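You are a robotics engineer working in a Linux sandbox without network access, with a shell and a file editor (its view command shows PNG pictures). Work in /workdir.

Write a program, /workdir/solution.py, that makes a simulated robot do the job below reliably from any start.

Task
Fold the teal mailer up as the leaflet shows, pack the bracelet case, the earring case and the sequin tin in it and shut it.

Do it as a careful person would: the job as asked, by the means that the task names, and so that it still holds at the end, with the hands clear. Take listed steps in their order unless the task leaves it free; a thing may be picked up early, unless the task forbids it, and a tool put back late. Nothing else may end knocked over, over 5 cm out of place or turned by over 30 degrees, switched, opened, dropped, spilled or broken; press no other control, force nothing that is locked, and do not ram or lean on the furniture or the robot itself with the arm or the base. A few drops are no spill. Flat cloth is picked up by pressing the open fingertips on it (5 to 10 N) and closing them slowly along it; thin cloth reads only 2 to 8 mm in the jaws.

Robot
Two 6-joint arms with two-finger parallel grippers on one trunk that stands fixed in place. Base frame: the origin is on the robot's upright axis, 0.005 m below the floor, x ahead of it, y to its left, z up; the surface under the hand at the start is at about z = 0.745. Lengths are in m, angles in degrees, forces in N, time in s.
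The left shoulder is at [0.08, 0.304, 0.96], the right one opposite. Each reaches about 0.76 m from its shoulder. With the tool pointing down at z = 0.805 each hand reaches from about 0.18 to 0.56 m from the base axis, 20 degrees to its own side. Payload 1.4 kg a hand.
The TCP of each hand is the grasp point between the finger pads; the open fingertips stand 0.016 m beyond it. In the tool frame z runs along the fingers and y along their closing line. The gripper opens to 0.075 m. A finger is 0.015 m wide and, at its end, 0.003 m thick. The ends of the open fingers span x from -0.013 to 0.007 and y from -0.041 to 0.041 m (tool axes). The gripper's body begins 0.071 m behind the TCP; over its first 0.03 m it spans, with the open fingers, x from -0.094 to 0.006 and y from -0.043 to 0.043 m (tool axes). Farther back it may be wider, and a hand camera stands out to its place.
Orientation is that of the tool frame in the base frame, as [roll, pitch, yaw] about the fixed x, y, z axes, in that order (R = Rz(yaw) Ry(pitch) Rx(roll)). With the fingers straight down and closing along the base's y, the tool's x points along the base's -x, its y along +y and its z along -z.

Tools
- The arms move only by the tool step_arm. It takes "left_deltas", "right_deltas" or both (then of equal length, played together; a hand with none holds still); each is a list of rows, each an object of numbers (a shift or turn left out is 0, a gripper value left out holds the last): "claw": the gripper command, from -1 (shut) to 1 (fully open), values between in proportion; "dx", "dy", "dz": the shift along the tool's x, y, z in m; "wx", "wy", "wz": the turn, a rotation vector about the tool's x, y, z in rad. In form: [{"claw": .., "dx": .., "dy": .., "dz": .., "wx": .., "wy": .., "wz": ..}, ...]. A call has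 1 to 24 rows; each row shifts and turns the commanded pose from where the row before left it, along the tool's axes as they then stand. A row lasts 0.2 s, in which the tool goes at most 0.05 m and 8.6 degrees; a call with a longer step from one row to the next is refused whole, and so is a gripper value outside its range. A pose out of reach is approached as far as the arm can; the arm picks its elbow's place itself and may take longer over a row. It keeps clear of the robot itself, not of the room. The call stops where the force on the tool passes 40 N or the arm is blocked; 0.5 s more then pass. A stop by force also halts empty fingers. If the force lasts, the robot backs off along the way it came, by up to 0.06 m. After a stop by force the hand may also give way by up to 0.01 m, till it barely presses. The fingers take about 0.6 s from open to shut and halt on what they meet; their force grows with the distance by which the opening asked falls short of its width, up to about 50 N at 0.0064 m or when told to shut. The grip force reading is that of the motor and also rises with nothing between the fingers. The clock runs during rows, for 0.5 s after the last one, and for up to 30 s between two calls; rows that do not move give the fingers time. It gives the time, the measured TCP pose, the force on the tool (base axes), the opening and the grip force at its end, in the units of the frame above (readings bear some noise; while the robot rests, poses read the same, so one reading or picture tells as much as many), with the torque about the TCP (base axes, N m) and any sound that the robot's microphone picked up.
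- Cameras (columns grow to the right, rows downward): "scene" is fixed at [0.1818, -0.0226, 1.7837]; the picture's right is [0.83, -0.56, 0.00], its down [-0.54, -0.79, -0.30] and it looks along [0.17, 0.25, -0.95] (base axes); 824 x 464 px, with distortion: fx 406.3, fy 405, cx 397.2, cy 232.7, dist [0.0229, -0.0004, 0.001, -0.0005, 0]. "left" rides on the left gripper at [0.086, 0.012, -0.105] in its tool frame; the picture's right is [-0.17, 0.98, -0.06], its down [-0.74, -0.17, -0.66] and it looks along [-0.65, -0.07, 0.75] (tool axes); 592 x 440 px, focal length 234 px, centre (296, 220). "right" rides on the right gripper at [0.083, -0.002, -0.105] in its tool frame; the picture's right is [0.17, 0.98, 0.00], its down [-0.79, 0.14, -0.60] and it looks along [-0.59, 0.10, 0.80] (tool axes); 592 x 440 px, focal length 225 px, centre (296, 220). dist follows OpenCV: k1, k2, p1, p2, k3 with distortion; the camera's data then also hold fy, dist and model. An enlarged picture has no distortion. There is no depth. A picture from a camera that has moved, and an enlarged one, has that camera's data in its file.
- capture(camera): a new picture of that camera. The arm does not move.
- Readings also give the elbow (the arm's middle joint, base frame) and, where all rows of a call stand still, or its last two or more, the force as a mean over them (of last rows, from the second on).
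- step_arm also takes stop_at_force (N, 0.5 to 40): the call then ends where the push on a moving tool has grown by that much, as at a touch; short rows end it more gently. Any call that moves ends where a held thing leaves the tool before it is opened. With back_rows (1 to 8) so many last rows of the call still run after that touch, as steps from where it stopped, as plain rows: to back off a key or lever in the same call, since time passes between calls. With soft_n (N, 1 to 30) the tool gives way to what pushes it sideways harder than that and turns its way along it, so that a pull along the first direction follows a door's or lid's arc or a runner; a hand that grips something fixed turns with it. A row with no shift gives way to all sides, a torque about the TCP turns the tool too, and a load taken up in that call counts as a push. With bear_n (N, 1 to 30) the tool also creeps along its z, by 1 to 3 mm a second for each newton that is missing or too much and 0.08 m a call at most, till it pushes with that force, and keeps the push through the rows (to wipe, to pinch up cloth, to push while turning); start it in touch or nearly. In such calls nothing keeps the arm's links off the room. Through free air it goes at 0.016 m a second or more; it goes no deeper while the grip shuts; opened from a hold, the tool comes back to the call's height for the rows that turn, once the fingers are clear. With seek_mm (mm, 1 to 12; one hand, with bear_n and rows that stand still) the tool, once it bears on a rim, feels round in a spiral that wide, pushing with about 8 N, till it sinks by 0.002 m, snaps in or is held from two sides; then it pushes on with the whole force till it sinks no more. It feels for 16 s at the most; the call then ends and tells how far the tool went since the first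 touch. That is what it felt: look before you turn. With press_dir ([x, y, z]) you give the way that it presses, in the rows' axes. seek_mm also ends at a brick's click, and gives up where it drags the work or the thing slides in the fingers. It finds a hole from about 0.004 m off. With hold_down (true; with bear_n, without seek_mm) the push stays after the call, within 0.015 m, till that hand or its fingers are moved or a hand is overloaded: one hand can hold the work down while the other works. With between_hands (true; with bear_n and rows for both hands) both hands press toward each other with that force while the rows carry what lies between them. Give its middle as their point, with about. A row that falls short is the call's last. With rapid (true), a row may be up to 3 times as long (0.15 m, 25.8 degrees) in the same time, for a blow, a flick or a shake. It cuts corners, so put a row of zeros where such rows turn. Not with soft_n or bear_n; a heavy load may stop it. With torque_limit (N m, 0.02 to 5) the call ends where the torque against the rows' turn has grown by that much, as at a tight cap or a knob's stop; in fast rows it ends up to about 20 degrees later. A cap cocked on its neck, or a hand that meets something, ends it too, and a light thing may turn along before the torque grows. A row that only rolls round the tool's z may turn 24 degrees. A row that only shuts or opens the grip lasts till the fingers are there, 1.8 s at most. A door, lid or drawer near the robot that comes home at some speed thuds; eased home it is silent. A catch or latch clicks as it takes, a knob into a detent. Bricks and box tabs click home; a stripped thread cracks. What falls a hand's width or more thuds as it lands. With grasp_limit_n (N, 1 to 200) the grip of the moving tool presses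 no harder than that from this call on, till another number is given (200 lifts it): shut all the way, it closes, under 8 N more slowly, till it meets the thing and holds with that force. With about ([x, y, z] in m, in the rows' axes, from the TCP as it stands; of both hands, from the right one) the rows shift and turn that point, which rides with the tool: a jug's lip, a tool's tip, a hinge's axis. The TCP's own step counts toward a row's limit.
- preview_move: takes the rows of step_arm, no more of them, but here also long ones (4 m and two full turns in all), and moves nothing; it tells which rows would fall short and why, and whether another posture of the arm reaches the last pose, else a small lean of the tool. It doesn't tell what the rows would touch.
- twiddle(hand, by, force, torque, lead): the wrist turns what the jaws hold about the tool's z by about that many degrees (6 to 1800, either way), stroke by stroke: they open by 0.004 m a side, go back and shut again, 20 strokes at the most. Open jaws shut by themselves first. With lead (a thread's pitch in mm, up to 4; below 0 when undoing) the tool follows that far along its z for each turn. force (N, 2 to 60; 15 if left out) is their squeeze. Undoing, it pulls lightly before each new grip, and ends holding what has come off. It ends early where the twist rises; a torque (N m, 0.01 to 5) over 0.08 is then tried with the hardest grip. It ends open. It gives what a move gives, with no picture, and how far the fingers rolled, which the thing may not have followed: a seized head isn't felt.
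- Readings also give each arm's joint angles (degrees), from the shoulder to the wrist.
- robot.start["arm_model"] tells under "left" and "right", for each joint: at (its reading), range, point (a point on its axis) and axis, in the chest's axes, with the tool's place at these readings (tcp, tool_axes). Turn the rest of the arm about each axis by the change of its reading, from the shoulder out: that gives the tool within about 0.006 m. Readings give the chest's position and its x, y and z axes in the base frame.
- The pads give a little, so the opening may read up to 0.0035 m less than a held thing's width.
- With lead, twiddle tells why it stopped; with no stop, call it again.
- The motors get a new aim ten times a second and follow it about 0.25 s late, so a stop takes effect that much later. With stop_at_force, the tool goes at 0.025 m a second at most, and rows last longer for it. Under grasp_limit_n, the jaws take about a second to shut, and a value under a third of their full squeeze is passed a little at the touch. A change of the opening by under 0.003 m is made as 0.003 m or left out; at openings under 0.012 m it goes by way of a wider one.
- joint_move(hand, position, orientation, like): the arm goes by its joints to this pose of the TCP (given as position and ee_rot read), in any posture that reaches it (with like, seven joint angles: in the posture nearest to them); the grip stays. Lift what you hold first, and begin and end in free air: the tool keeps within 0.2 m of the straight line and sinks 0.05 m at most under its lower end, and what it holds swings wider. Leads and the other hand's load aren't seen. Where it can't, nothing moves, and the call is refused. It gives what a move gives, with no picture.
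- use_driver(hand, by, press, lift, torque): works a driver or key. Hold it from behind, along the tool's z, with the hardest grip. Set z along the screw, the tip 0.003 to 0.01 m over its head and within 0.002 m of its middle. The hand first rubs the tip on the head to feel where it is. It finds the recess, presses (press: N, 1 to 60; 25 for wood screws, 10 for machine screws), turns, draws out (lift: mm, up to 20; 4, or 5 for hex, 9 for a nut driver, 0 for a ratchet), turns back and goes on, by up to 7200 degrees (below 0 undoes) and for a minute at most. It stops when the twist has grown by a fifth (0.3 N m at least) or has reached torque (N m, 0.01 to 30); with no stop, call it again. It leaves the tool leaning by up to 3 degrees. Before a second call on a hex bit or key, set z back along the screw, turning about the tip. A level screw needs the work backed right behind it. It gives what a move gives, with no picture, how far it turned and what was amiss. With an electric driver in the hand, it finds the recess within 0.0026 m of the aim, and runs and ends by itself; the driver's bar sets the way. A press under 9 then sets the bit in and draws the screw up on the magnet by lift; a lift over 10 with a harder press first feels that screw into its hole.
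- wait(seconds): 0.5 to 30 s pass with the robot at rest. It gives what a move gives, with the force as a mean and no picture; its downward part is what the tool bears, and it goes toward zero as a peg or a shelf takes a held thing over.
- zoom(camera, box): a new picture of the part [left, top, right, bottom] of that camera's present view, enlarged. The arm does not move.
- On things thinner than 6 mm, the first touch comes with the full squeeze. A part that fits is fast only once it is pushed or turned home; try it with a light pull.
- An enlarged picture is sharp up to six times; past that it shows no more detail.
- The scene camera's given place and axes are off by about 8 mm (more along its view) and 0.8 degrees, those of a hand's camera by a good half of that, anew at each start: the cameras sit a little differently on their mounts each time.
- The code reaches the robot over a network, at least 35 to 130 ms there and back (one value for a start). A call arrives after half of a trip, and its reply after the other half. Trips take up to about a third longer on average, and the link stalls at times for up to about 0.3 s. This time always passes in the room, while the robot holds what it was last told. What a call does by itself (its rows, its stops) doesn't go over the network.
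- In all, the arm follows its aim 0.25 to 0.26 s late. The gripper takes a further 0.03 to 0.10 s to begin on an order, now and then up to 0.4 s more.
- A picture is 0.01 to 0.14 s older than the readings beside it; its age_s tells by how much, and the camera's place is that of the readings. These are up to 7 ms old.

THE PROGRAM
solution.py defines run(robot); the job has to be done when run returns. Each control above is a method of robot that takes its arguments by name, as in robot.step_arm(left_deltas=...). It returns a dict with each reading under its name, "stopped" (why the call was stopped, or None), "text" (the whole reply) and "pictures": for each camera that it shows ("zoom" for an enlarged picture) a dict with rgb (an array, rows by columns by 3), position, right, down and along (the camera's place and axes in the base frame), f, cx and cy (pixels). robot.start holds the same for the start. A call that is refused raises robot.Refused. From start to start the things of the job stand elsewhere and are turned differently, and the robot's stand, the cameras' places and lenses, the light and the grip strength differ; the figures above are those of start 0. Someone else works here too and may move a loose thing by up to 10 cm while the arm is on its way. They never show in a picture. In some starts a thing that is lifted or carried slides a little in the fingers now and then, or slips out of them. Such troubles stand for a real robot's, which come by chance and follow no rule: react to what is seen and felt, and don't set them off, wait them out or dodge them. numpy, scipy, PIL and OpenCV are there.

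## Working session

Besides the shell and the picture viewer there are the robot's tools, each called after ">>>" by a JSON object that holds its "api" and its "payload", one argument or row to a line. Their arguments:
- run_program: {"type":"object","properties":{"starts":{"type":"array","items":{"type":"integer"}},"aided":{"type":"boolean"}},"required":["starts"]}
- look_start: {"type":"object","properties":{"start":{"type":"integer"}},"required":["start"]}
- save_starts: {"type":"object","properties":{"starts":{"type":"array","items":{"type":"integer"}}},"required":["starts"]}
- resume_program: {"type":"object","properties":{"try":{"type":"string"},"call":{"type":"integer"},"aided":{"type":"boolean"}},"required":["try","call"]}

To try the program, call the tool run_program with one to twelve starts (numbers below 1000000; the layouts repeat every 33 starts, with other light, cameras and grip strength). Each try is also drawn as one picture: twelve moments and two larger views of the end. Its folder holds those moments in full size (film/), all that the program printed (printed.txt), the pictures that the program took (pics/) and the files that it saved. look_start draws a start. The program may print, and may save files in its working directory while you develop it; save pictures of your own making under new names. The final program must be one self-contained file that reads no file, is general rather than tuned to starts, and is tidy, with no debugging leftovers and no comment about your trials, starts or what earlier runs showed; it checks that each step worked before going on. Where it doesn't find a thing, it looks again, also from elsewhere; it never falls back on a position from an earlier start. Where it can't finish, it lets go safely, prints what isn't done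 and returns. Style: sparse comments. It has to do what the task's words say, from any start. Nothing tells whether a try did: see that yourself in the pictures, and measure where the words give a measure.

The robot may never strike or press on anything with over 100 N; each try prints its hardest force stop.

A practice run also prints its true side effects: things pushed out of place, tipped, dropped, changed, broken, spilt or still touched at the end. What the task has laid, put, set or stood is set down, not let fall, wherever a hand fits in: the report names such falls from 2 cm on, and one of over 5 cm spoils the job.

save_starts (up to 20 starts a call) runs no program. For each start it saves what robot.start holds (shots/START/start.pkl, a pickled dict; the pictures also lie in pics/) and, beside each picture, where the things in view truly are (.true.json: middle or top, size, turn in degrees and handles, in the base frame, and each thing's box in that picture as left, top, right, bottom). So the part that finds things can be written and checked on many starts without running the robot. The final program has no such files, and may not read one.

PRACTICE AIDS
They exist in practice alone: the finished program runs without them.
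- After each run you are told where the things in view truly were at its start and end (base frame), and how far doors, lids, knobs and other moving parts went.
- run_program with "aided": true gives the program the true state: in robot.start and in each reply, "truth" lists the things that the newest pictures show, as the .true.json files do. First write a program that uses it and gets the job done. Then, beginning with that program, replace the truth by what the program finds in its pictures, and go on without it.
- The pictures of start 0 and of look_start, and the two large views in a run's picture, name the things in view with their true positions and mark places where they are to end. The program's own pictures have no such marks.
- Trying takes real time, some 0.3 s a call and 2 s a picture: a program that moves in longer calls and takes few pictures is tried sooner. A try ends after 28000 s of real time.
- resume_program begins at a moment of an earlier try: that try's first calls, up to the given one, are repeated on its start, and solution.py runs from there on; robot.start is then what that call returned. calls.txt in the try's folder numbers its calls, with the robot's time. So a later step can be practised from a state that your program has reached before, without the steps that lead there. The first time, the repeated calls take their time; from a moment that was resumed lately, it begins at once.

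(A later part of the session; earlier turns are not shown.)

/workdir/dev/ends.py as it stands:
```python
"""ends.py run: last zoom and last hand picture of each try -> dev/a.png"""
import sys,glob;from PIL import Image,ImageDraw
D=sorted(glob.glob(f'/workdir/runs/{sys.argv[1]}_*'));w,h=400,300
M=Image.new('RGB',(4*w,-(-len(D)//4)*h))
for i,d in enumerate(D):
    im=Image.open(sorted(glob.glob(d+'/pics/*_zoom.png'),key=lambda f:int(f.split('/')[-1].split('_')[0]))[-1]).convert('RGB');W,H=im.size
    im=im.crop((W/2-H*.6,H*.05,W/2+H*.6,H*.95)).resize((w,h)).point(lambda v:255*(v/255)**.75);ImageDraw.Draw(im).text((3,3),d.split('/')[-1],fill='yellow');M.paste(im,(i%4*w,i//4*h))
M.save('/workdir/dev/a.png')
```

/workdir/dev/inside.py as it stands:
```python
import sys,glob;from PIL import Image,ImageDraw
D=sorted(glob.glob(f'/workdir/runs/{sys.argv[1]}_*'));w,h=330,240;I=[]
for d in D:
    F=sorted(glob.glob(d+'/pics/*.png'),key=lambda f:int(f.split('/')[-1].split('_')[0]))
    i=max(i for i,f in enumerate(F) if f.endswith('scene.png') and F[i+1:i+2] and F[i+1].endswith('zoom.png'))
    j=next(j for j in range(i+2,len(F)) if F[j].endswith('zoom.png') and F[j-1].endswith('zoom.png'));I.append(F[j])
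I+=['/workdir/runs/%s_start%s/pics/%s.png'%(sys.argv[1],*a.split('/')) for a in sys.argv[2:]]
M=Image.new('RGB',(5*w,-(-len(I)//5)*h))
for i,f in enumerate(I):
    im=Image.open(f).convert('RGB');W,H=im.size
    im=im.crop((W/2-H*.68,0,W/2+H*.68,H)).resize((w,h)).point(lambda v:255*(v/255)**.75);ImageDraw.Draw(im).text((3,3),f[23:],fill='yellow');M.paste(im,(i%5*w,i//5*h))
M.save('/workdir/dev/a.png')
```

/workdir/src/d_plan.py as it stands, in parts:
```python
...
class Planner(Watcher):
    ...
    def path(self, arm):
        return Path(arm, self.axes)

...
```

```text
truly, at the start (base frame, m): teal mailer middle [0.391, 0.213, 0.735], turned -75.0 degrees; bracelet case middle [0.577, -0.14, 0.751], turned -32.0 degrees; teal mailer inside top [0.395, 0.214, 0.737], turned -75.0 degrees; earring case middle [0.465, -0.141, 0.751], turned -67.0 degrees; sequin tin middle [0.374, -0.126, 0.751], turned 77.0 degrees; teal mailer front wall middle [0.301, 0.189, 0.735], turned to 0.0 degrees (shut 90.0, open 0.0); teal mailer back wall middle [0.481, 0.237, 0.735], turned to -0.0 degrees (shut 90.0, open 0.0); teal mailer left outer wall middle [0.357, 0.338, 0.735], turned to 0.0 degrees (shut 90.0, open 0.0); teal mailer left front ear middle [0.271, 0.308, 0.735], turned to -0.0 degrees (shut 90.0, open 0.0); teal mailer right outer wall middle [0.424, 0.087, 0.735], turned to 0.0 degrees (shut 90.0, open 0.0); teal mailer right front ear middle [0.333, 0.071, 0.735], turned to -0.0 degrees (shut 90.0, open 0.0); teal mailer right inner wall middle [0.442, 0.02, 0.735], turned to 0.0 degrees (shut 90.0, open 0.0); order board middle [0.486, -0.13, 0.738], turned -105.0 degrees; teal mailer left wall top middle [0.348, 0.372, 0.735], turned to 0.0 degrees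 (shut 90.0, open 0.0); teal mailer left back ear middle [0.448, 0.355, 0.735], turned to 0.0 degrees (shut 90.0, open 0.0); teal mailer right wall top middle [0.433, 0.054, 0.735], turned to 0.0 degrees (shut 90.0, open 0.0)
truly, at the end (base frame, m): teal mailer middle [0.378, 0.13, 0.735], turned -79.0 degrees; order board middle [0.487, -0.129, 0.738], turned -105.0 degrees; teal mailer left wall top middle [0.36, 0.223, 0.798], turned to 90.2 degrees (shut 90.0, open 0.0); teal mailer right wall top middle [0.397, 0.037, 0.798], turned to 93.4 degrees (shut 90.0, open 0.0); teal mailer right front ear middle [0.363, 0.03, 0.766], turned to 89.5 degrees (shut 90.0, open 0.0); teal mailer left outer wall middle [0.359, 0.227, 0.767], turned to 89.6 degrees (shut 90.0, open 0.0); teal mailer right outer wall middle [0.398, 0.033, 0.767], turned to 89.6 degrees (shut 90.0, open 0.0); teal mailer left front ear middle [0.326, 0.217, 0.766], turned to 89.5 degrees (shut 90.0, open 0.0); teal mailer left lid wing middle [0.362, 0.214, 0.772], turned to 93.1 degrees (shut 90.0, open 0.0); teal mailer right inner wall middle [0.396, 0.04, 0.767], turned to 85.9 degrees (shut 90.0, open 0.0); teal mailer right lid wing middle [0.395, 0.046, 0.772], turned to 93.4 degrees (shut 90.0, open 0.0); polishing cloth middle [0.583, 0.806, 0.751], its own corners [[0.637, 0.881, 0.734], [0.586, 0.889, 0.741], [0.558, 0.712, 0.734], [0.665, 0.791, 0.747]], 29% lying open
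truly, parts that move: teal mailer front wall turns from 90 (shut) to 0 (open) degrees: 0 at the start, 0 to 150.4 on the way, 89.2 at the end; teal mailer back wall turns from 90 (shut) to 0 (open) degrees: -0 at the start, -0 to 158.3 on the way, 91.2 at the end; teal mailer left outer wall turns from 90 (shut) to 0 (open) degrees: 0 at the start, -0.1 to 90.4 on the way, 89.6 at the end; teal mailer left front ear turns from 90 (shut) to 0 (open) degrees: -0 at the start, -34.1 to 151.5 on the way, 89.5 at the end; teal mailer right outer wall turns from 90 (shut) to 0 (open) degrees: 0 at the start, -0.1 to 90.4 on the way, 89.6 at the end; teal mailer right front ear turns from 90 (shut) to 0 (open) degrees: -0 at the start, -34.1 to 155.1 on the way, 89.5 at the end; teal mailer right inner wall turns from 90 (shut) to 0 (open) degrees: 0 at the start, -0.5 to 110.9 on the way, 85.9 at the end; teal mailer left wall top turns from 90 (shut) to 0 (open) degrees: 0 at the start, -1.1 to 103 on the way, 90.2 at the end
The mailer is packed and shut.

start 437: the program ran to its end; ended at 1495 s after 813 calls; force stops 0; side effects: none; picture: runs/159_start437/film.png
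truly, at the start (base frame, m): teal mailer middle [0.342, 0.377, 0.739], turned -92.0 degrees; bracelet case middle [0.446, -0.092, 0.755], turned 143.0 degrees; teal mailer inside top [0.346, 0.377, 0.74], turned -92.0 degrees; earring case middle [0.344, -0.093, 0.755], turned -27.0 degrees; sequin tin middle [0.272, -0.1, 0.755], turned -166.0 degrees; teal mailer right outer wall middle [0.339, 0.247, 0.739], turned to 0.0 degrees (shut 90.0, open 0.0); teal mailer right front ear middle [0.247, 0.257, 0.739], turned to -0.0 degrees (shut 90.0, open 0.0); teal mailer right wall top middle [0.338, 0.212, 0.739], turned to 0.0 degrees (shut 90.0, open 0.0); teal mailer right inner wall middle [0.337, 0.178, 0.739], turned to 0.0 degrees (shut 90.0, open 0.0); teal mailer front wall middle [0.249, 0.379, 0.739], turned to 0.0 degrees (shut 90.0, open 0.0); teal mailer right back ear middle [0.431, 0.252, 0.739], turned to 0.0 degrees (shut 90.0, open 0.0); teal mailer back wall middle [0.435, 0.374, 0.739], turned to -0.0 degrees (shut 90.0, open 0.0); teal mailer right lid wing middle [0.525, 0.262, 0.739], turned to 0.0 degrees (shut 90.0, open 0.0); teal mailer left front ear middle [0.254, 0.502, 0.739], turned to -0.0 degrees (shut 90.0, open 0.0); teal mailer left outer wall middle [0.346, 0.507, 0.739], turned to 0.0 degrees (shut 90.0, open 0.0); teal mailer lid middle [0.527, 0.372, 0.739], turned to 0.0 degrees (shut 90.0, open 0.0)
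truly, at the end (base frame, m): teal mailer middle [0.365, 0.114, 0.739], turned -70.0 degrees; order board middle [0.367, -0.101, 0.742], turned -84.0 degrees; teal mailer right wall top middle [0.398, 0.025, 0.802], turned to 84.7 degrees (shut 90.0, open 0.0); teal mailer right front ear middle [0.366, 0.013, 0.769], turned to 89.5 degrees (shut 90.0, open 0.0); polishing cloth middle [0.428, 0.854, 0.755], its own corners [[0.473, 0.934, 0.738], [0.421, 0.937, 0.745], [0.413, 0.758, 0.738], [0.511, 0.847, 0.75]], 29% lying open; teal mailer right outer wall middle [0.399, 0.022, 0.77], turned to 89.6 degrees (shut 90.0, open 0.0); teal mailer right inner wall middle [0.397, 0.028, 0.771], turned to 94.7 degrees (shut 90.0, open 0.0); teal mailer right lid wing middle [0.395, 0.034, 0.776], turned to 94.1 degrees (shut 90.0, open 0.0); teal mailer left wall top middle [0.333, 0.204, 0.802], turned to 89.0 degrees (shut 90.0, open 0.0); teal mailer left outer wall middle [0.331, 0.207, 0.77], turned to 89.6 degrees (shut 90.0, open 0.0); teal mailer left lid wing middle [0.336, 0.195, 0.776], turned to 93.2 degrees (shut 90.0, open 0.0); teal mailer left front ear middle [0.3, 0.192, 0.769], turned to 89.5 degrees (shut 90.0, open 0.0); teal mailer front wall middle [0.307, 0.093, 0.77], turned to 89.2 degrees (shut 90.0, open 0.0); teal mailer tuck flap middle [0.31, 0.094, 0.769], turned to 88.6 degrees (shut 90.0, open 0.0)
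truly, parts that move: teal mailer right outer wall turns from 90 (shut) to 0 (open) degrees: 0 at the start, -0.1 to 90.4 on the way, 89.6 at the end; teal mailer right front ear turns from 90 (shut) to 0 (open) degrees: -0 at the start, -38 to 156.1 on the way, 89.5 at the end; teal mailer right wall top turns from 90 (shut) to 0 (open) degrees: 0 at the start, -1.3 to 90.3 on the way, 84.7 at the end; teal mailer right inner wall turns from 90 (shut) to 0 (open) degrees: 0 at the start, 0 to 119.1 on the way, 94.7 at the end; teal mailer front wall turns from 90 (shut) to 0 (open) degrees: 0 at the start, 0 to 151.5 on the way, 89.2 at the end; teal mailer right back ear turns from 90 (shut) to 0 (open) degrees: 0 at the start, -41.9 to 154.2 on the way, 89.5 at the end; teal mailer back wall turns from 90 (shut) to 0 (open) degrees: -0 at the start, -0.1 to 150.5 on the way, 91.2 at the end; teal mailer right lid wing turns from 90 (shut) to 0 (open) degrees: 0 at the start, 0 to 172 on the way, 94.1 at the end
The mailer is packed and shut.

start 439: the program ran to its end; ended at 1536 s after 794 calls; force stops 1, the hardest at 40 N; side effects: none; picture: runs/159_start439/film.png
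truly, at the start (base frame, m): teal mailer middle [0.418, 0.217, 0.735], turned -80.0 degrees; bracelet case middle [0.507, -0.218, 0.751], turned 131.0 degrees; teal mailer inside top [0.422, 0.217, 0.737], turned -80.0 degrees; earring case middle [0.461, -0.131, 0.751], turned 104.0 degrees; sequin tin middle [0.406, -0.085, 0.751], turned 108.0 degrees; teal mailer front wall middle [0.327, 0.201, 0.735], turned to 0.0 degrees (shut 90.0, open 0.0); teal mailer left front ear middle [0.307, 0.322, 0.735], turned to -0.0 degrees (shut 90.0, open 0.0); teal mailer right front ear middle [0.349, 0.08, 0.735], turned to -0.0 degrees (shut 90.0, open 0.0); teal mailer left outer wall middle [0.396, 0.345, 0.735], turned to 0.0 degrees (shut 90.0, open 0.0); teal mailer right outer wall middle [0.44, 0.089, 0.735], turned to 0.0 degrees (shut 90.0, open 0.0); teal mailer left wall top middle [0.39, 0.379, 0.735], turned to 0.0 degrees (shut 90.0, open 0.0); teal mailer back wall middle [0.51, 0.233, 0.735], turned to -0.0 degrees (shut 90.0, open 0.0); teal mailer right wall top middle [0.446, 0.054, 0.735], turned to 0.0 degrees (shut 90.0, open 0.0); teal mailer left inner wall middle [0.384, 0.413, 0.735], turned to 0.0 degrees (shut 90.0, open 0.0); teal mailer left back ear middle [0.487, 0.353, 0.735], turned to 0.0 degrees (shut 90.0, open 0.0); teal mailer right back ear middle [0.529, 0.112, 0.735], turned to 0.0 degrees (shut 90.0, open 0.0)
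truly, at the end (base frame, m): teal mailer middle [0.411, 0.096, 0.735], turned -80.0 degrees; order board middle [0.464, -0.162, 0.738], turned -142.0 degrees; teal mailer right wall top middle [0.427, 0.002, 0.798], turned to 92.4 degrees (shut 90.0, open 0.0); teal mailer right front ear middle [0.393, -0.004, 0.766], turned to 89.5 degrees (shut 90.0, open 0.0); teal mailer right outer wall middle [0.427, -0.001, 0.767], turned to 89.6 degrees (shut 90.0, open 0.0); teal mailer left wall top middle [0.395, 0.19, 0.798], turned to 89.0 degrees (shut 90.0, open 0.0); teal mailer right inner wall middle [0.426, 0.006, 0.767], turned to 86.9 degrees (shut 90.0, open 0.0); teal mailer right lid wing middle [0.425, 0.012, 0.772], turned to 93.7 degrees (shut 90.0, open 0.0); teal mailer left outer wall middle [0.394, 0.193, 0.767], turned to 89.6 degrees (shut 90.0, open 0.0); teal mailer left front ear middle [0.361, 0.184, 0.766], turned to 89.5 degrees (shut 90.0, open 0.0); teal mailer left lid wing middle [0.396, 0.18, 0.772], turned to 93.4 degrees (shut 90.0, open 0.0)
truly, parts that move: teal mailer front wall turns from 90 (shut) to 0 (open) degrees: 0 at the start, 0 to 150 on the way, 89.2 at the end; teal mailer left front ear turns from 90 (shut) to 0 (open) degrees: -0 at the start, -32.2 to 152 on the way, 89.5 at the end; teal mailer right front ear turns from 90 (shut) to 0 (open) degrees: -0 at the start, -32.2 to 151.9 on the way, 89.5 at the end; teal mailer left outer wall turns from 90 (shut) to 0 (open) degrees: 0 at the start, -0.1 to 90.5 on the way, 89.6 at the end; teal mailer right outer wall turns from 90 (shut) to 0 (open) degrees: 0 at the start, 0 to 90.4 on the way, 89.6 at the end; teal mailer left wall top turns from 90 (shut) to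 0 (open) degrees: 0 at the start, -1.3 to 106.4 on the way, 89 at the end; teal mailer back wall turns from 90 (shut) to 0 (open) degrees: -0 at the start, -0.3 to 158.6 on the way, 91.2 at the end; teal mailer right wall top turns from 90 (shut) to 0 (open) degrees: 0 at the start, -1.3 to 101.8 on the way, 92.4 at the end
While trying to start the front wall: stopped in row 3 (left hand): the force on the tool passed its limit at 40 N (the readings are from after the stop); the commanded pose is now the measured one.
The mailer is packed and shut.

start 449: the program ran to its end; ended at 1775 s after 935 calls; force stops 0; side effects: none; picture: runs/159_start449/film.png
truly, at the start (base frame, m): teal mailer middle [0.462, 0.245, 0.741], turned -101.0 degrees; bracelet case middle [0.347, -0.081, 0.757], turned 102.0 degrees; teal mailer inside top [0.466, 0.245, 0.743], turned -101.0 degrees; earring case middle [0.437, -0.071, 0.757], turned -99.0 degrees; sequin tin middle [0.544, -0.061, 0.757], turned -10.0 degrees; teal mailer right front ear middle [0.349, 0.143, 0.741], turned to -0.0 degrees (shut 90.0, open 0.0); teal mailer front wall middle [0.371, 0.263, 0.741], turned to 0.0 degrees (shut 90.0, open 0.0); teal mailer right outer wall middle [0.437, 0.118, 0.741], turned to 0.0 degrees (shut 90.0, open 0.0); teal mailer right wall top middle [0.43, 0.084, 0.741], turned to 0.0 degrees (shut 90.0, open 0.0); teal mailer right inner wall middle [0.424, 0.05, 0.741], turned to 0.0 degrees (shut 90.0, open 0.0); teal mailer left front ear middle [0.396, 0.383, 0.741], turned to -0.0 degrees (shut 90.0, open 0.0); teal mailer right back ear middle [0.528, 0.107, 0.741], turned to 0.0 degrees (shut 90.0, open 0.0); teal mailer back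 wall middle [0.554, 0.227, 0.741], turned to -0.0 degrees (shut 90.0, open 0.0); teal mailer left outer wall middle [0.488, 0.373, 0.741], turned to 0.0 degrees (shut 90.0, open 0.0); teal mailer left wall top middle [0.495, 0.407, 0.741], turned to 0.0 degrees (shut 90.0, open 0.0); order board middle [0.426, -0.067, 0.744], turned 100.0 degrees
truly, at the end (base frame, m): teal mailer middle [0.683, 0.127, 0.741], turned -114.0 degrees; earring case middle [0.668, 0.178, 0.751], turned -114.0 degrees; sequin tin middle [0.636, 0.113, 0.751], turned -2.0 degrees; order board middle [0.426, -0.067, 0.744], turned 100.0 degrees
truly, parts that move: teal mailer right front ear turns from 90 (shut) to 0 (open) degrees: -0 at the start, -48.3 to 149.7 on the way, 89.5 at the end; teal mailer front wall turns from 90 (shut) to 0 (open) degrees: 0 at the start, 0 to 154.3 on the way, 90.7 at the end; teal mailer right outer wall turns from 90 (shut) to 0 (open) degrees: 0 at the start, 0 to 90.4 on the way, 89.6 at the end; teal mailer right wall top turns from 90 (shut) to 0 (open) degrees: 0 at the start, -1 to 102 on the way, 92 at the end; teal mailer right inner wall turns from 90 (shut) to 0 (open) degrees: 0 at the start, -2.2 to 110.8 on the way, 87.3 at the end; teal mailer left front ear turns from 90 (shut) to 0 (open) degrees: -0 at the start, -48.3 to 153.4 on the way, 89.6 at the end; teal mailer right back ear turns from 90 (shut) to 0 (open) degrees: 0 at the start, -70.1 to 157.6 on the way, 89.5 at the end; teal mailer back wall turns from 90 (shut) to 0 (open) degrees: -0 at the start, -0 to 158.7 on the way, 90.3 at the end
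While trying to shut the lid: the right hand cannot reach [630.0, 132.0, 867.0].
While trying to shut the lid: the right hand cannot reach [633.0, 137.0, 872.0].
While trying to shut the lid: the right hand cannot reach [634.0, 137.0, 870.0].
While trying to shut the lid: the right hand cannot reach [634.0, 136.0, 870.0].
While trying to shut the lid: the right hand cannot reach [633.0, 137.0, 871.0].
While trying to shut the lid: the right hand cannot reach [634.0, 137.0, 869.0].
Not done: shut the lid.

start 457: the program ran to its end; ended at 1566 s after 861 calls; force stops 0; side effects: none; picture: runs/159_start457/film.png
truly, at the start (base frame, m): teal mailer middle [0.316, 0.206, 0.736], turned -80.0 degrees; bracelet case middle [0.527, -0.137, 0.752], turned -46.0 degrees; teal mailer inside top [0.32, 0.206, 0.738], turned -80.0 degrees; earring case middle [0.433, -0.16, 0.752], turned -152.0 degrees; sequin tin middle [0.345, -0.151, 0.752], turned -71.0 degrees; teal mailer back wall middle [0.408, 0.222, 0.736], turned to -0.0 degrees (shut 90.0, open 0.0); teal mailer right outer wall middle [0.339, 0.078, 0.736], turned to 0.0 degrees (shut 90.0, open 0.0); teal mailer right back ear middle [0.428, 0.101, 0.736], turned to 0.0 degrees (shut 90.0, open 0.0); order board middle [0.448, -0.152, 0.739], turned -79.0 degrees; teal mailer right inner wall middle [0.351, 0.009, 0.736], turned to 0.0 degrees (shut 90.0, open 0.0); teal mailer right wall top middle [0.345, 0.043, 0.736], turned to 0.0 degrees (shut 90.0, open 0.0); teal mailer front wall middle [0.225, 0.189, 0.736], turned to 0.0 degrees (shut 90.0, open 0.0); teal mailer right front ear middle [0.247, 0.069, 0.736], turned to -0.0 degrees (shut 90.0, open 0.0); teal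 mailer lid middle [0.498, 0.238, 0.736], turned to 0.0 degrees (shut 90.0, open 0.0); teal mailer right lid wing middle [0.518, 0.129, 0.736], turned to 0.0 degrees (shut 90.0, open 0.0); teal mailer left back ear middle [0.385, 0.342, 0.736], turned to 0.0 degrees (shut 90.0, open 0.0)
truly, at the end (base frame, m): teal mailer middle [0.396, 0.097, 0.736], turned -78.0 degrees; order board middle [0.449, -0.152, 0.739], turned -79.0 degrees; teal mailer right wall top middle [0.415, 0.003, 0.799], turned to 90.2 degrees (shut 90.0, open 0.0); teal mailer right front ear middle [0.381, -0.003, 0.767], turned to 89.5 degrees (shut 90.0, open 0.0); teal mailer right outer wall middle [0.415, 0.0, 0.768], turned to 89.6 degrees (shut 90.0, open 0.0); teal mailer right inner wall middle [0.414, 0.007, 0.768], turned to 89.2 degrees (shut 90.0, open 0.0); teal mailer right lid wing middle [0.413, 0.013, 0.773], turned to 93.3 degrees (shut 90.0, open 0.0); teal mailer left wall top middle [0.377, 0.19, 0.799], turned to 89.9 degrees (shut 90.0, open 0.0); teal mailer left outer wall middle [0.376, 0.193, 0.768], turned to 89.6 degrees (shut 90.0, open 0.0); teal mailer left front ear middle [0.343, 0.183, 0.767], turned to 89.5 degrees (shut 90.0, open 0.0); teal mailer left lid wing middle [0.378, 0.182, 0.773], turned to 89.1 degrees (shut 90.0, open 0.0); teal mailer front wall middle [0.335, 0.084, 0.767], turned to 89.2 degrees (shut 90.0, open 0.0); teal mailer tuck flap middle [0.338, 0.085, 0.766], turned to 88.6 degrees (shut 90.0, open 0.0)
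truly, parts that move: teal mailer back wall turns from 90 (shut) to 0 (open) degrees: -0 at the start, -0.1 to 153.7 on the way, 91.2 at the end; teal mailer right outer wall turns from 90 (shut) to 0 (open) degrees: 0 at the start, 0 to 90.4 on the way, 89.6 at the end; teal mailer right back ear turns from 90 (shut) to 0 (open) degrees: 0 at the start, -53.3 to 154.8 on the way, 89.5 at the end; teal mailer right inner wall turns from 90 (shut) to 0 (open) degrees: 0 at the start, 0 to 107.3 on the way, 89.2 at the end; teal mailer right wall top turns from 90 (shut) to 0 (open) degrees: 0 at the start, -1 to 90.6 on the way, 90.2 at the end; teal mailer front wall turns from 90 (shut) to 0 (open) degrees: 0 at the start, 0 to 149.5 on the way, 89.2 at the end; teal mailer right front ear turns from 90 (shut) to 0 (open) degrees: -0 at the start, -30.4 to 154.7 on the way, 89.5 at the end; teal mailer lid turns from 90 (shut) to 0 (open) degrees: 0 at the start, -23.8 to 91 on the way, 91 at the end
While trying to lock the right wall: an arm fell short.
The mailer is packed and shut.

start 458: the program ran to its end; ended at 1439 s after 789 calls; force stops 0; side effects: none; picture: runs/159_start458/film.png
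truly, at the start (base frame, m): teal mailer middle [0.358, 0.162, 0.736], turned -54.0 degrees; bracelet case middle [0.528, -0.131, 0.752], turned 20.0 degrees; teal mailer inside top [0.361, 0.165, 0.738], turned -54.0 degrees; earring case middle [0.42, -0.105, 0.752], turned -37.0 degrees; sequin tin middle [0.334, -0.126, 0.752], turned 75.0 degrees; teal mailer right front ear middle [0.357, 0.01, 0.736], turned to -0.0 degrees (shut 90.0, open 0.0); order board middle [0.44, -0.116, 0.739], turned -91.0 degrees; teal mailer right inner wall middle [0.476, 0.002, 0.736], turned to 0.0 degrees (shut 90.0, open 0.0); teal mailer right wall top middle [0.456, 0.03, 0.736], turned to 0.0 degrees (shut 90.0, open 0.0); teal mailer right outer wall middle [0.435, 0.058, 0.736], turned to 0.0 degrees (shut 90.0, open 0.0); teal mailer front wall middle [0.283, 0.107, 0.736], turned to 0.0 degrees (shut 90.0, open 0.0); teal mailer left front ear middle [0.211, 0.206, 0.736], turned to -0.0 degrees (shut 90.0, open 0.0); teal mailer left outer wall middle [0.281, 0.267, 0.736], turned to 0.0 degrees (shut 90.0, open 0.0); teal mailer left wall top middle [0.26, 0.295, 0.736], turned to 0.0 degrees (shut 90.0, open 0.0); teal mailer back wall middle [0.433, 0.218, 0.736], turned to -0.0 degrees (shut 90.0, open 0.0); teal mailer left back ear middle [0.359, 0.315, 0.736], turned to 0.0 degrees (shut 90.0, open 0.0)
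truly, at the end (base frame, m): teal mailer middle [0.382, 0.105, 0.736], turned -82.0 degrees; order board middle [0.44, -0.115, 0.739], turned -91.0 degrees; polishing cloth middle [0.434, 0.799, 0.753], its own corners [[0.474, 0.881, 0.736], [0.422, 0.881, 0.743], [0.425, 0.703, 0.736], [0.518, 0.798, 0.748]], 29% lying open; teal mailer right wall top middle [0.395, 0.01, 0.799], turned to 91.9 degrees (shut 90.0, open 0.0); teal mailer right front ear middle [0.361, 0.006, 0.767], turned to 89.5 degrees (shut 90.0, open 0.0); teal mailer right outer wall middle [0.395, 0.007, 0.768], turned to 89.6 degrees (shut 90.0, open 0.0); teal mailer right inner wall middle [0.395, 0.014, 0.768], turned to 87.5 degrees (shut 90.0, open 0.0); teal mailer right lid wing middle [0.394, 0.02, 0.774], turned to 93.3 degrees (shut 90.0, open 0.0); teal mailer left wall top middle [0.37, 0.199, 0.8], turned to 89.5 degrees (shut 90.0, open 0.0); teal mailer left outer wall middle [0.369, 0.202, 0.768], turned to 89.6 degrees (shut 90.0, open 0.0); teal mailer left front ear middle [0.336, 0.194, 0.767], turned to 89.5 degrees (shut 90.0, open 0.0); teal mailer left inner wall middle [0.37, 0.195, 0.769], turned to 89.8 degrees (shut 90.0, open 0.0); teal mailer left lid wing middle [0.371, 0.189, 0.774], turned to 93.6 degrees (shut 90.0, open 0.0)
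truly, parts that move: teal mailer right front ear turns from 90 (shut) to 0 (open) degrees: -0 at the start, -33 to 155.7 on the way, 89.5 at the end; teal mailer right inner wall turns from 90 (shut) to 0 (open) degrees: 0 at the start, -4.3 to 110.6 on the way, 87.5 at the end; teal mailer right wall top turns from 90 (shut) to 0 (open) degrees: 0 at the start, -0.9 to 106.8 on the way, 91.9 at the end; teal mailer right outer wall turns from 90 (shut) to 0 (open) degrees: 0 at the start, 0 to 90.4 on the way, 89.6 at the end; teal mailer front wall turns from 90 (shut) to 0 (open) degrees: 0 at the start, 0 to 150.3 on the way, 89.2 at the end; teal mailer left front ear turns from 90 (shut) to 0 (open) degrees: -0 at the start, -33 to 154 on the way, 89.5 at the end; teal mailer left outer wall turns from 90 (shut) to 0 (open) degrees: 0 at the start, -0.1 to 90.4 on the way, 89.6 at the end; teal mailer left wall top turns from 90 (shut) to 0 (open) degrees: 0 at the start, -1 to 100.3 on the way, 89.5 at the end
The mailer is packed and shut.

start 462: the program ran to its end; ended at 1490 s after 772 calls; force stops 0; side effects: none; picture: runs/159_start462/film.png
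truly, at the start (base frame, m): teal mailer middle [0.313, 0.252, 0.746], turned -47.0 degrees; bracelet case middle [0.46, -0.031, 0.762], turned 32.0 degrees; teal mailer inside top [0.316, 0.255, 0.748], turned -47.0 degrees; earring case middle [0.335, -0.006, 0.762], turned -83.0 degrees; sequin tin middle [0.271, -0.007, 0.762], turned 52.0 degrees; order board middle [0.38, -0.026, 0.749], turned -93.0 degrees; teal mailer right front ear middle [0.33, 0.1, 0.746], turned to -0.0 degrees (shut 90.0, open 0.0); teal mailer back wall middle [0.381, 0.316, 0.746], turned to -0.0 degrees (shut 90.0, open 0.0); teal mailer left outer wall middle [0.224, 0.347, 0.746], turned to 0.0 degrees (shut 90.0, open 0.0); teal mailer left back ear middle [0.296, 0.404, 0.746], turned to 0.0 degrees (shut 90.0, open 0.0); teal mailer front wall middle [0.245, 0.188, 0.746], turned to 0.0 degrees (shut 90.0, open 0.0); teal mailer left wall top middle [0.2, 0.372, 0.746], turned to 0.0 degrees (shut 90.0, open 0.0); teal mailer lid middle [0.448, 0.378, 0.746], turned to -0.0 degrees (shut 90.0, open 0.0); teal mailer left front ear middle [0.162, 0.278, 0.746], turned to -0.0 degrees (shut 90.0, open 0.0); teal mailer right back ear middle [0.464, 0.225, 0.746], turned to 0.0 degrees (shut 90.0, open 0.0); teal mailer right outer wall middle [0.402, 0.157, 0.746], turned to 0.0 degrees (shut 90.0, open 0.0)
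truly, at the end (base frame, m): teal mailer left wall top middle [0.337, 0.278, 0.809], turned to 89.6 degrees (shut 90.0, open 0.0); teal mailer left outer wall middle [0.336, 0.281, 0.778], turned to 89.6 degrees (shut 90.0, open 0.0); teal mailer left front ear middle [0.303, 0.273, 0.777], turned to 89.5 degrees (shut 90.0, open 0.0); teal mailer left lid wing middle [0.339, 0.268, 0.784], turned to 94.1 degrees (shut 90.0, open 0.0); order board middle [0.38, -0.026, 0.749], turned -93.0 degrees; teal mailer lid middle [0.351, 0.184, 0.807], turned to 91.0 degrees (shut 90.0, open 0.0); teal mailer front wall middle [0.289, 0.175, 0.778], turned to 89.2 degrees (shut 90.0, open 0.0); teal mailer tuck flap middle [0.292, 0.175, 0.777], turned to 88.6 degrees (shut 90.0, open 0.0); teal mailer back wall middle [0.411, 0.193, 0.778], turned to 91.2 degrees (shut 90.0, open 0.0); teal mailer right wall top middle [0.364, 0.09, 0.809], turned to 92.6 degrees (shut 90.0, open 0.0); teal mailer right front ear middle [0.33, 0.085, 0.777], turned to 89.5 degrees (shut 90.0, open 0.0)
truly, parts that move: teal mailer right front ear turns from 90 (shut) to 0 (open) degrees: -0 at the start, -44.7 to 154.1 on the way, 89.5 at the end; teal mailer back wall turns from 90 (shut) to 0 (open) degrees: -0 at the start, -0 to 158.6 on the way, 91.2 at the end; teal mailer left outer wall turns from 90 (shut) to 0 (open) degrees: 0 at the start, -0.1 to 90.4 on the way, 89.6 at the end; teal mailer left back ear turns from 90 (shut) to 0 (open) degrees: 0 at the start, -69.1 to 156.4 on the way, 89.6 at the end; teal mailer front wall turns from 90 (shut) to 0 (open) degrees: 0 at the start, 0 to 153.4 on the way, 89.2 at the end; teal mailer left wall top turns from 90 (shut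) to 0 (open) degrees: 0 at the start, -1 to 98.3 on the way, 89.6 at the end; teal mailer lid turns from 90 (shut) to 0 (open) degrees: -0 at the start, -31.3 to 91 on the way, 91 at the end; teal mailer left front ear turns from 90 (shut) to 0 (open) degrees: -0 at the start, -44.7 to 154.1 on the way, 89.5 at the end
The mailer is packed and shut.

start 463: the program ran to its end; ended at 1613 s after 859 calls; force stops 0; side effects: none; picture: runs/159_start463/film.png
truly, at the start (base frame, m): teal mailer middle [0.364, 0.125, 0.744], turned -90.0 degrees; bracelet case middle [0.287, -0.121, 0.761], turned -158.0 degrees; teal mailer inside top [0.368, 0.125, 0.746], turned -90.0 degrees; earring case middle [0.392, -0.113, 0.761], turned 57.0 degrees; sequin tin middle [0.469, -0.104, 0.761], turned 154.0 degrees; teal mailer front wall middle [0.272, 0.126, 0.744], turned to 0.0 degrees (shut 90.0, open 0.0); teal mailer right front ear middle [0.272, 0.003, 0.744], turned to -0.0 degrees (shut 90.0, open 0.0); teal mailer left front ear middle [0.273, 0.248, 0.744], turned to -0.0 degrees (shut 90.0, open 0.0); teal mailer right outer wall middle [0.364, -0.005, 0.744], turned to 0.0 degrees (shut 90.0, open 0.0); order board middle [0.367, -0.101, 0.748], turned 96.0 degrees; teal mailer left outer wall middle [0.365, 0.255, 0.744], turned to -0.0 degrees (shut 90.0, open 0.0); teal mailer back wall middle [0.457, 0.125, 0.744], turned to -0.0 degrees (shut 90.0, open 0.0); teal mailer right inner wall middle [0.363, -0.074, 0.744], turned to -0.0 degrees (shut 90.0, open 0.0); teal mailer right wall top middle [0.364, -0.04, 0.744], turned to -0.0 degrees (shut 90.0, open 0.0); teal mailer left wall top middle [0.365, 0.29, 0.744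], turned to 0.0 degrees (shut 90.0, open 0.0); teal mailer right back ear middle [0.455, 0.003, 0.744], turned to 0.0 degrees (shut 90.0, open 0.0)
truly, at the end (base frame, m): teal mailer middle [0.394, 0.109, 0.744], turned -85.0 degrees; order board middle [0.368, -0.102, 0.747], turned 94.0 degrees; teal mailer right wall top middle [0.401, 0.014, 0.807], turned to 91.8 degrees (shut 90.0, open 0.0); teal mailer right front ear middle [0.367, 0.011, 0.775], turned to 89.5 degrees (shut 90.0, open 0.0); teal mailer right outer wall middle [0.402, 0.011, 0.776], turned to 89.6 degrees (shut 90.0, open 0.0); teal mailer right inner wall middle [0.401, 0.018, 0.776], turned to 87.5 degrees (shut 90.0, open 0.0); teal mailer right lid wing middle [0.401, 0.024, 0.781], turned to 93.7 degrees (shut 90.0, open 0.0); teal mailer left wall top middle [0.386, 0.204, 0.807], turned to 89.6 degrees (shut 90.0, open 0.0); polishing cloth middle [0.552, 0.799, 0.76], its own corners [[0.605, 0.874, 0.743], [0.553, 0.883, 0.75], [0.527, 0.706, 0.743], [0.634, 0.785, 0.756]], 29% lying open; teal mailer left front ear middle [0.352, 0.201, 0.775], turned to 89.5 degrees (shut 90.0, open 0.0); teal mailer left outer wall middle [0.386, 0.207, 0.776], turned to 89.6 degrees (shut 90.0, open 0.0); teal mailer left lid wing middle [0.387, 0.196, 0.781], turned to 89.1 degrees (shut 90.0, open 0.0)
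truly, parts that move: teal mailer front wall turns from 90 (shut) to 0 (open) degrees: 0 at the start, -0.2 to 149.5 on the way, 89.2 at the end; teal mailer right front ear turns from 90 (shut) to 0 (open) degrees: -0 at the start, -30.7 to 155.9 on the way, 89.5 at the end; teal mailer left front ear turns from 90 (shut) to 0 (open) degrees: -0 at the start, -30.7 to 153.2 on the way, 89.5 at the end; teal mailer right outer wall turns from 90 (shut) to 0 (open) degrees: 0 at the start, 0 to 90.4 on the way, 89.6 at the end; teal mailer left outer wall turns from 90 (shut) to 0 (open) degrees: -0 at the start, -0.1 to 90.4 on the way, 89.6 at the end; teal mailer back wall turns from 90 (shut) to 0 (open) degrees: -0 at the start, -0 to 157 on the way, 91.2 at the end; teal mailer right inner wall turns from 90 (shut) to 0 (open) degrees: -0 at the start, -0 to 111 on the way, 87.5 at the end; teal mailer right wall top turns from 90 (shut) to 0 (open) degrees: -0 at the start, -1.2 to 92.6 on the way, 91.8 at the end
While trying to start the front wall: the fingers do not catch the flap.
The mailer is packed and shut.

start 495: the program ran to its end; ended at 1589 s after 837 calls; force stops 0; side effects: none; picture: runs/159_start495/film.png
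truly, at the start (base frame, m): teal mailer middle [0.313, 0.252, 0.746], turned -47.0 degrees; bracelet case middle [0.46, -0.031, 0.762], turned 32.0 degrees; teal mailer inside top [0.316, 0.255, 0.748], turned -47.0 degrees; earring case middle [0.335, -0.006, 0.762], turned -83.0 degrees; sequin tin middle [0.271, -0.007, 0.762], turned 52.0 degrees; teal mailer back wall middle [0.381, 0.316, 0.746], turned to -0.0 degrees (shut 90.0, open 0.0); teal mailer left outer wall middle [0.224, 0.347, 0.746], turned to 0.0 degrees (shut 90.0, open 0.0); order board middle [0.38, -0.026, 0.749], turned -93.0 degrees; teal mailer left back ear middle [0.296, 0.404, 0.746], turned to 0.0 degrees (shut 90.0, open 0.0); teal mailer front wall middle [0.245, 0.188, 0.746], turned to 0.0 degrees (shut 90.0, open 0.0); teal mailer left wall top middle [0.2, 0.372, 0.746], turned to 0.0 degrees (shut 90.0, open 0.0); teal mailer right front ear middle [0.33, 0.1, 0.746], turned to -0.0 degrees (shut 90.0, open 0.0); teal mailer left front ear middle [0.162, 0.278, 0.746], turned to -0.0 degrees (shut 90.0, open 0.0); teal mailer lid middle [0.448, 0.378, 0.746], turned to -0.0 degrees (shut 90.0, open 0.0); teal mailer left inner wall middle [0.177, 0.397, 0.746], turned to 0.0 degrees (shut 90.0, open 0.0); teal mailer right outer wall middle [0.402, 0.157, 0.746], turned to 0.0 degrees (shut 90.0, open 0.0)
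truly, at the end (base frame, m): teal mailer middle [0.305, 0.358, 0.746], turned -48.0 degrees; teal mailer left wall top middle [0.241, 0.428, 0.809], turned to 90.6 degrees (shut 90.0, open 0.0); teal mailer left lid wing middle [0.248, 0.421, 0.784], turned to 93.7 degrees (shut 90.0, open 0.0); teal mailer left outer wall middle [0.239, 0.431, 0.778], turned to 89.6 degrees (shut 90.0, open 0.0); teal mailer left inner wall middle [0.244, 0.426, 0.778], turned to 88.7 degrees (shut 90.0, open 0.0); teal mailer back wall middle [0.35, 0.399, 0.778], turned to 91.2 degrees (shut 90.0, open 0.0); teal mailer lid middle [0.306, 0.358, 0.807], turned to 91.0 degrees (shut 90.0, open 0.0); teal mailer tuck flap middle [0.262, 0.318, 0.777], turned to 88.6 degrees (shut 90.0, open 0.0); teal mailer front wall middle [0.26, 0.316, 0.778], turned to 89.2 degrees (shut 90.0, open 0.0); teal mailer right wall top middle [0.37, 0.288, 0.809], turned to 88.6 degrees (shut 90.0, open 0.0); teal mailer right lid wing middle [0.363, 0.295, 0.784], turned to 94.0 degrees (shut 90.0, open 0.0); teal mailer right inner wall middle [0.367, 0.29, 0.778], turned to 90.7 degrees (shut 90.0, open 0.0); teal mailer right outer wall middle [0.372, 0.285, 0.778], turned to 89.6 degrees (shut 90.0, open 0.0); teal mailer right front ear middle [0.344, 0.264, 0.777], turned to 89.5 degrees (shut 90.0, open 0.0); order board middle [0.38, -0.038, 0.749], turned -98.0 degrees; polishing cloth middle [0.386, 0.869, 0.762], its own corners [[0.427, 0.951, 0.745], [0.375, 0.951, 0.752], [0.376, 0.773, 0.745], [0.47, 0.867, 0.758]], 29% lying open
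truly, parts that move: teal mailer back wall turns from 90 (shut) to 0 (open) degrees: -0 at the start, -0 to 155 on the way, 91.2 at the end; teal mailer left outer wall turns from 90 (shut) to 0 (open) degrees: 0 at the start, -0.1 to 90.4 on the way, 89.6 at the end; teal mailer left back ear turns from 90 (shut) to 0 (open) degrees: 0 at the start, -58.6 to 153.6 on the way, 89.6 at the end; teal mailer front wall turns from 90 (shut) to 0 (open) degrees: 0 at the start, 0 to 151.9 on the way, 89.2 at the end; teal mailer left wall top turns from 90 (shut) to 0 (open) degrees: 0 at the start, -1.2 to 103.3 on the way, 90.6 at the end; teal mailer right front ear turns from 90 (shut) to 0 (open) degrees: -0 at the start, -39.6 to 129.3 on the way, 89.5 at the end; teal mailer left front ear turns from 90 (shut) to 0 (open) degrees: -0 at the start, -39.6 to 154.2 on the way, 89.5 at the end; teal mailer lid turns from 90 (shut) to 0 (open) degrees: -0 at the start, -29 to 91 on the way, 91 at the end
The mailer is packed and shut.
```

```bash
cd /workdir && python3 dev/ends.py 159 && cp dev/a.png dev/ends159.png && python3 dev/inside.py 159 && cp dev/a.png dev/inside159.png; python3 - <<'P'
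import cv2,numpy as np,glob,os
F=sorted(glob.glob('runs/159_start449/pics/*zoom.png'),key=lambda f:int(os.path.basename(f).split('_')[0]))
F=[f for f in F if int(os.path.basename(f).split('_')[0])>730][:30]
I=[]
for f in F:
    a=cv2.resize(cv2.imread(f),(270,190));cv2.putText(a,os.path.basename(f)[:-4],(5,16),0,.5,(0,255,255),1);I.append(a)
I+=[0*I[0]]*(-len(I)%6)
cv2.imwrite('dev/t449.png',np.vstack([np.hstack(I[i:i+6]) for i in range(0,len(I),6)]))
P
```

```text
(no output)
```

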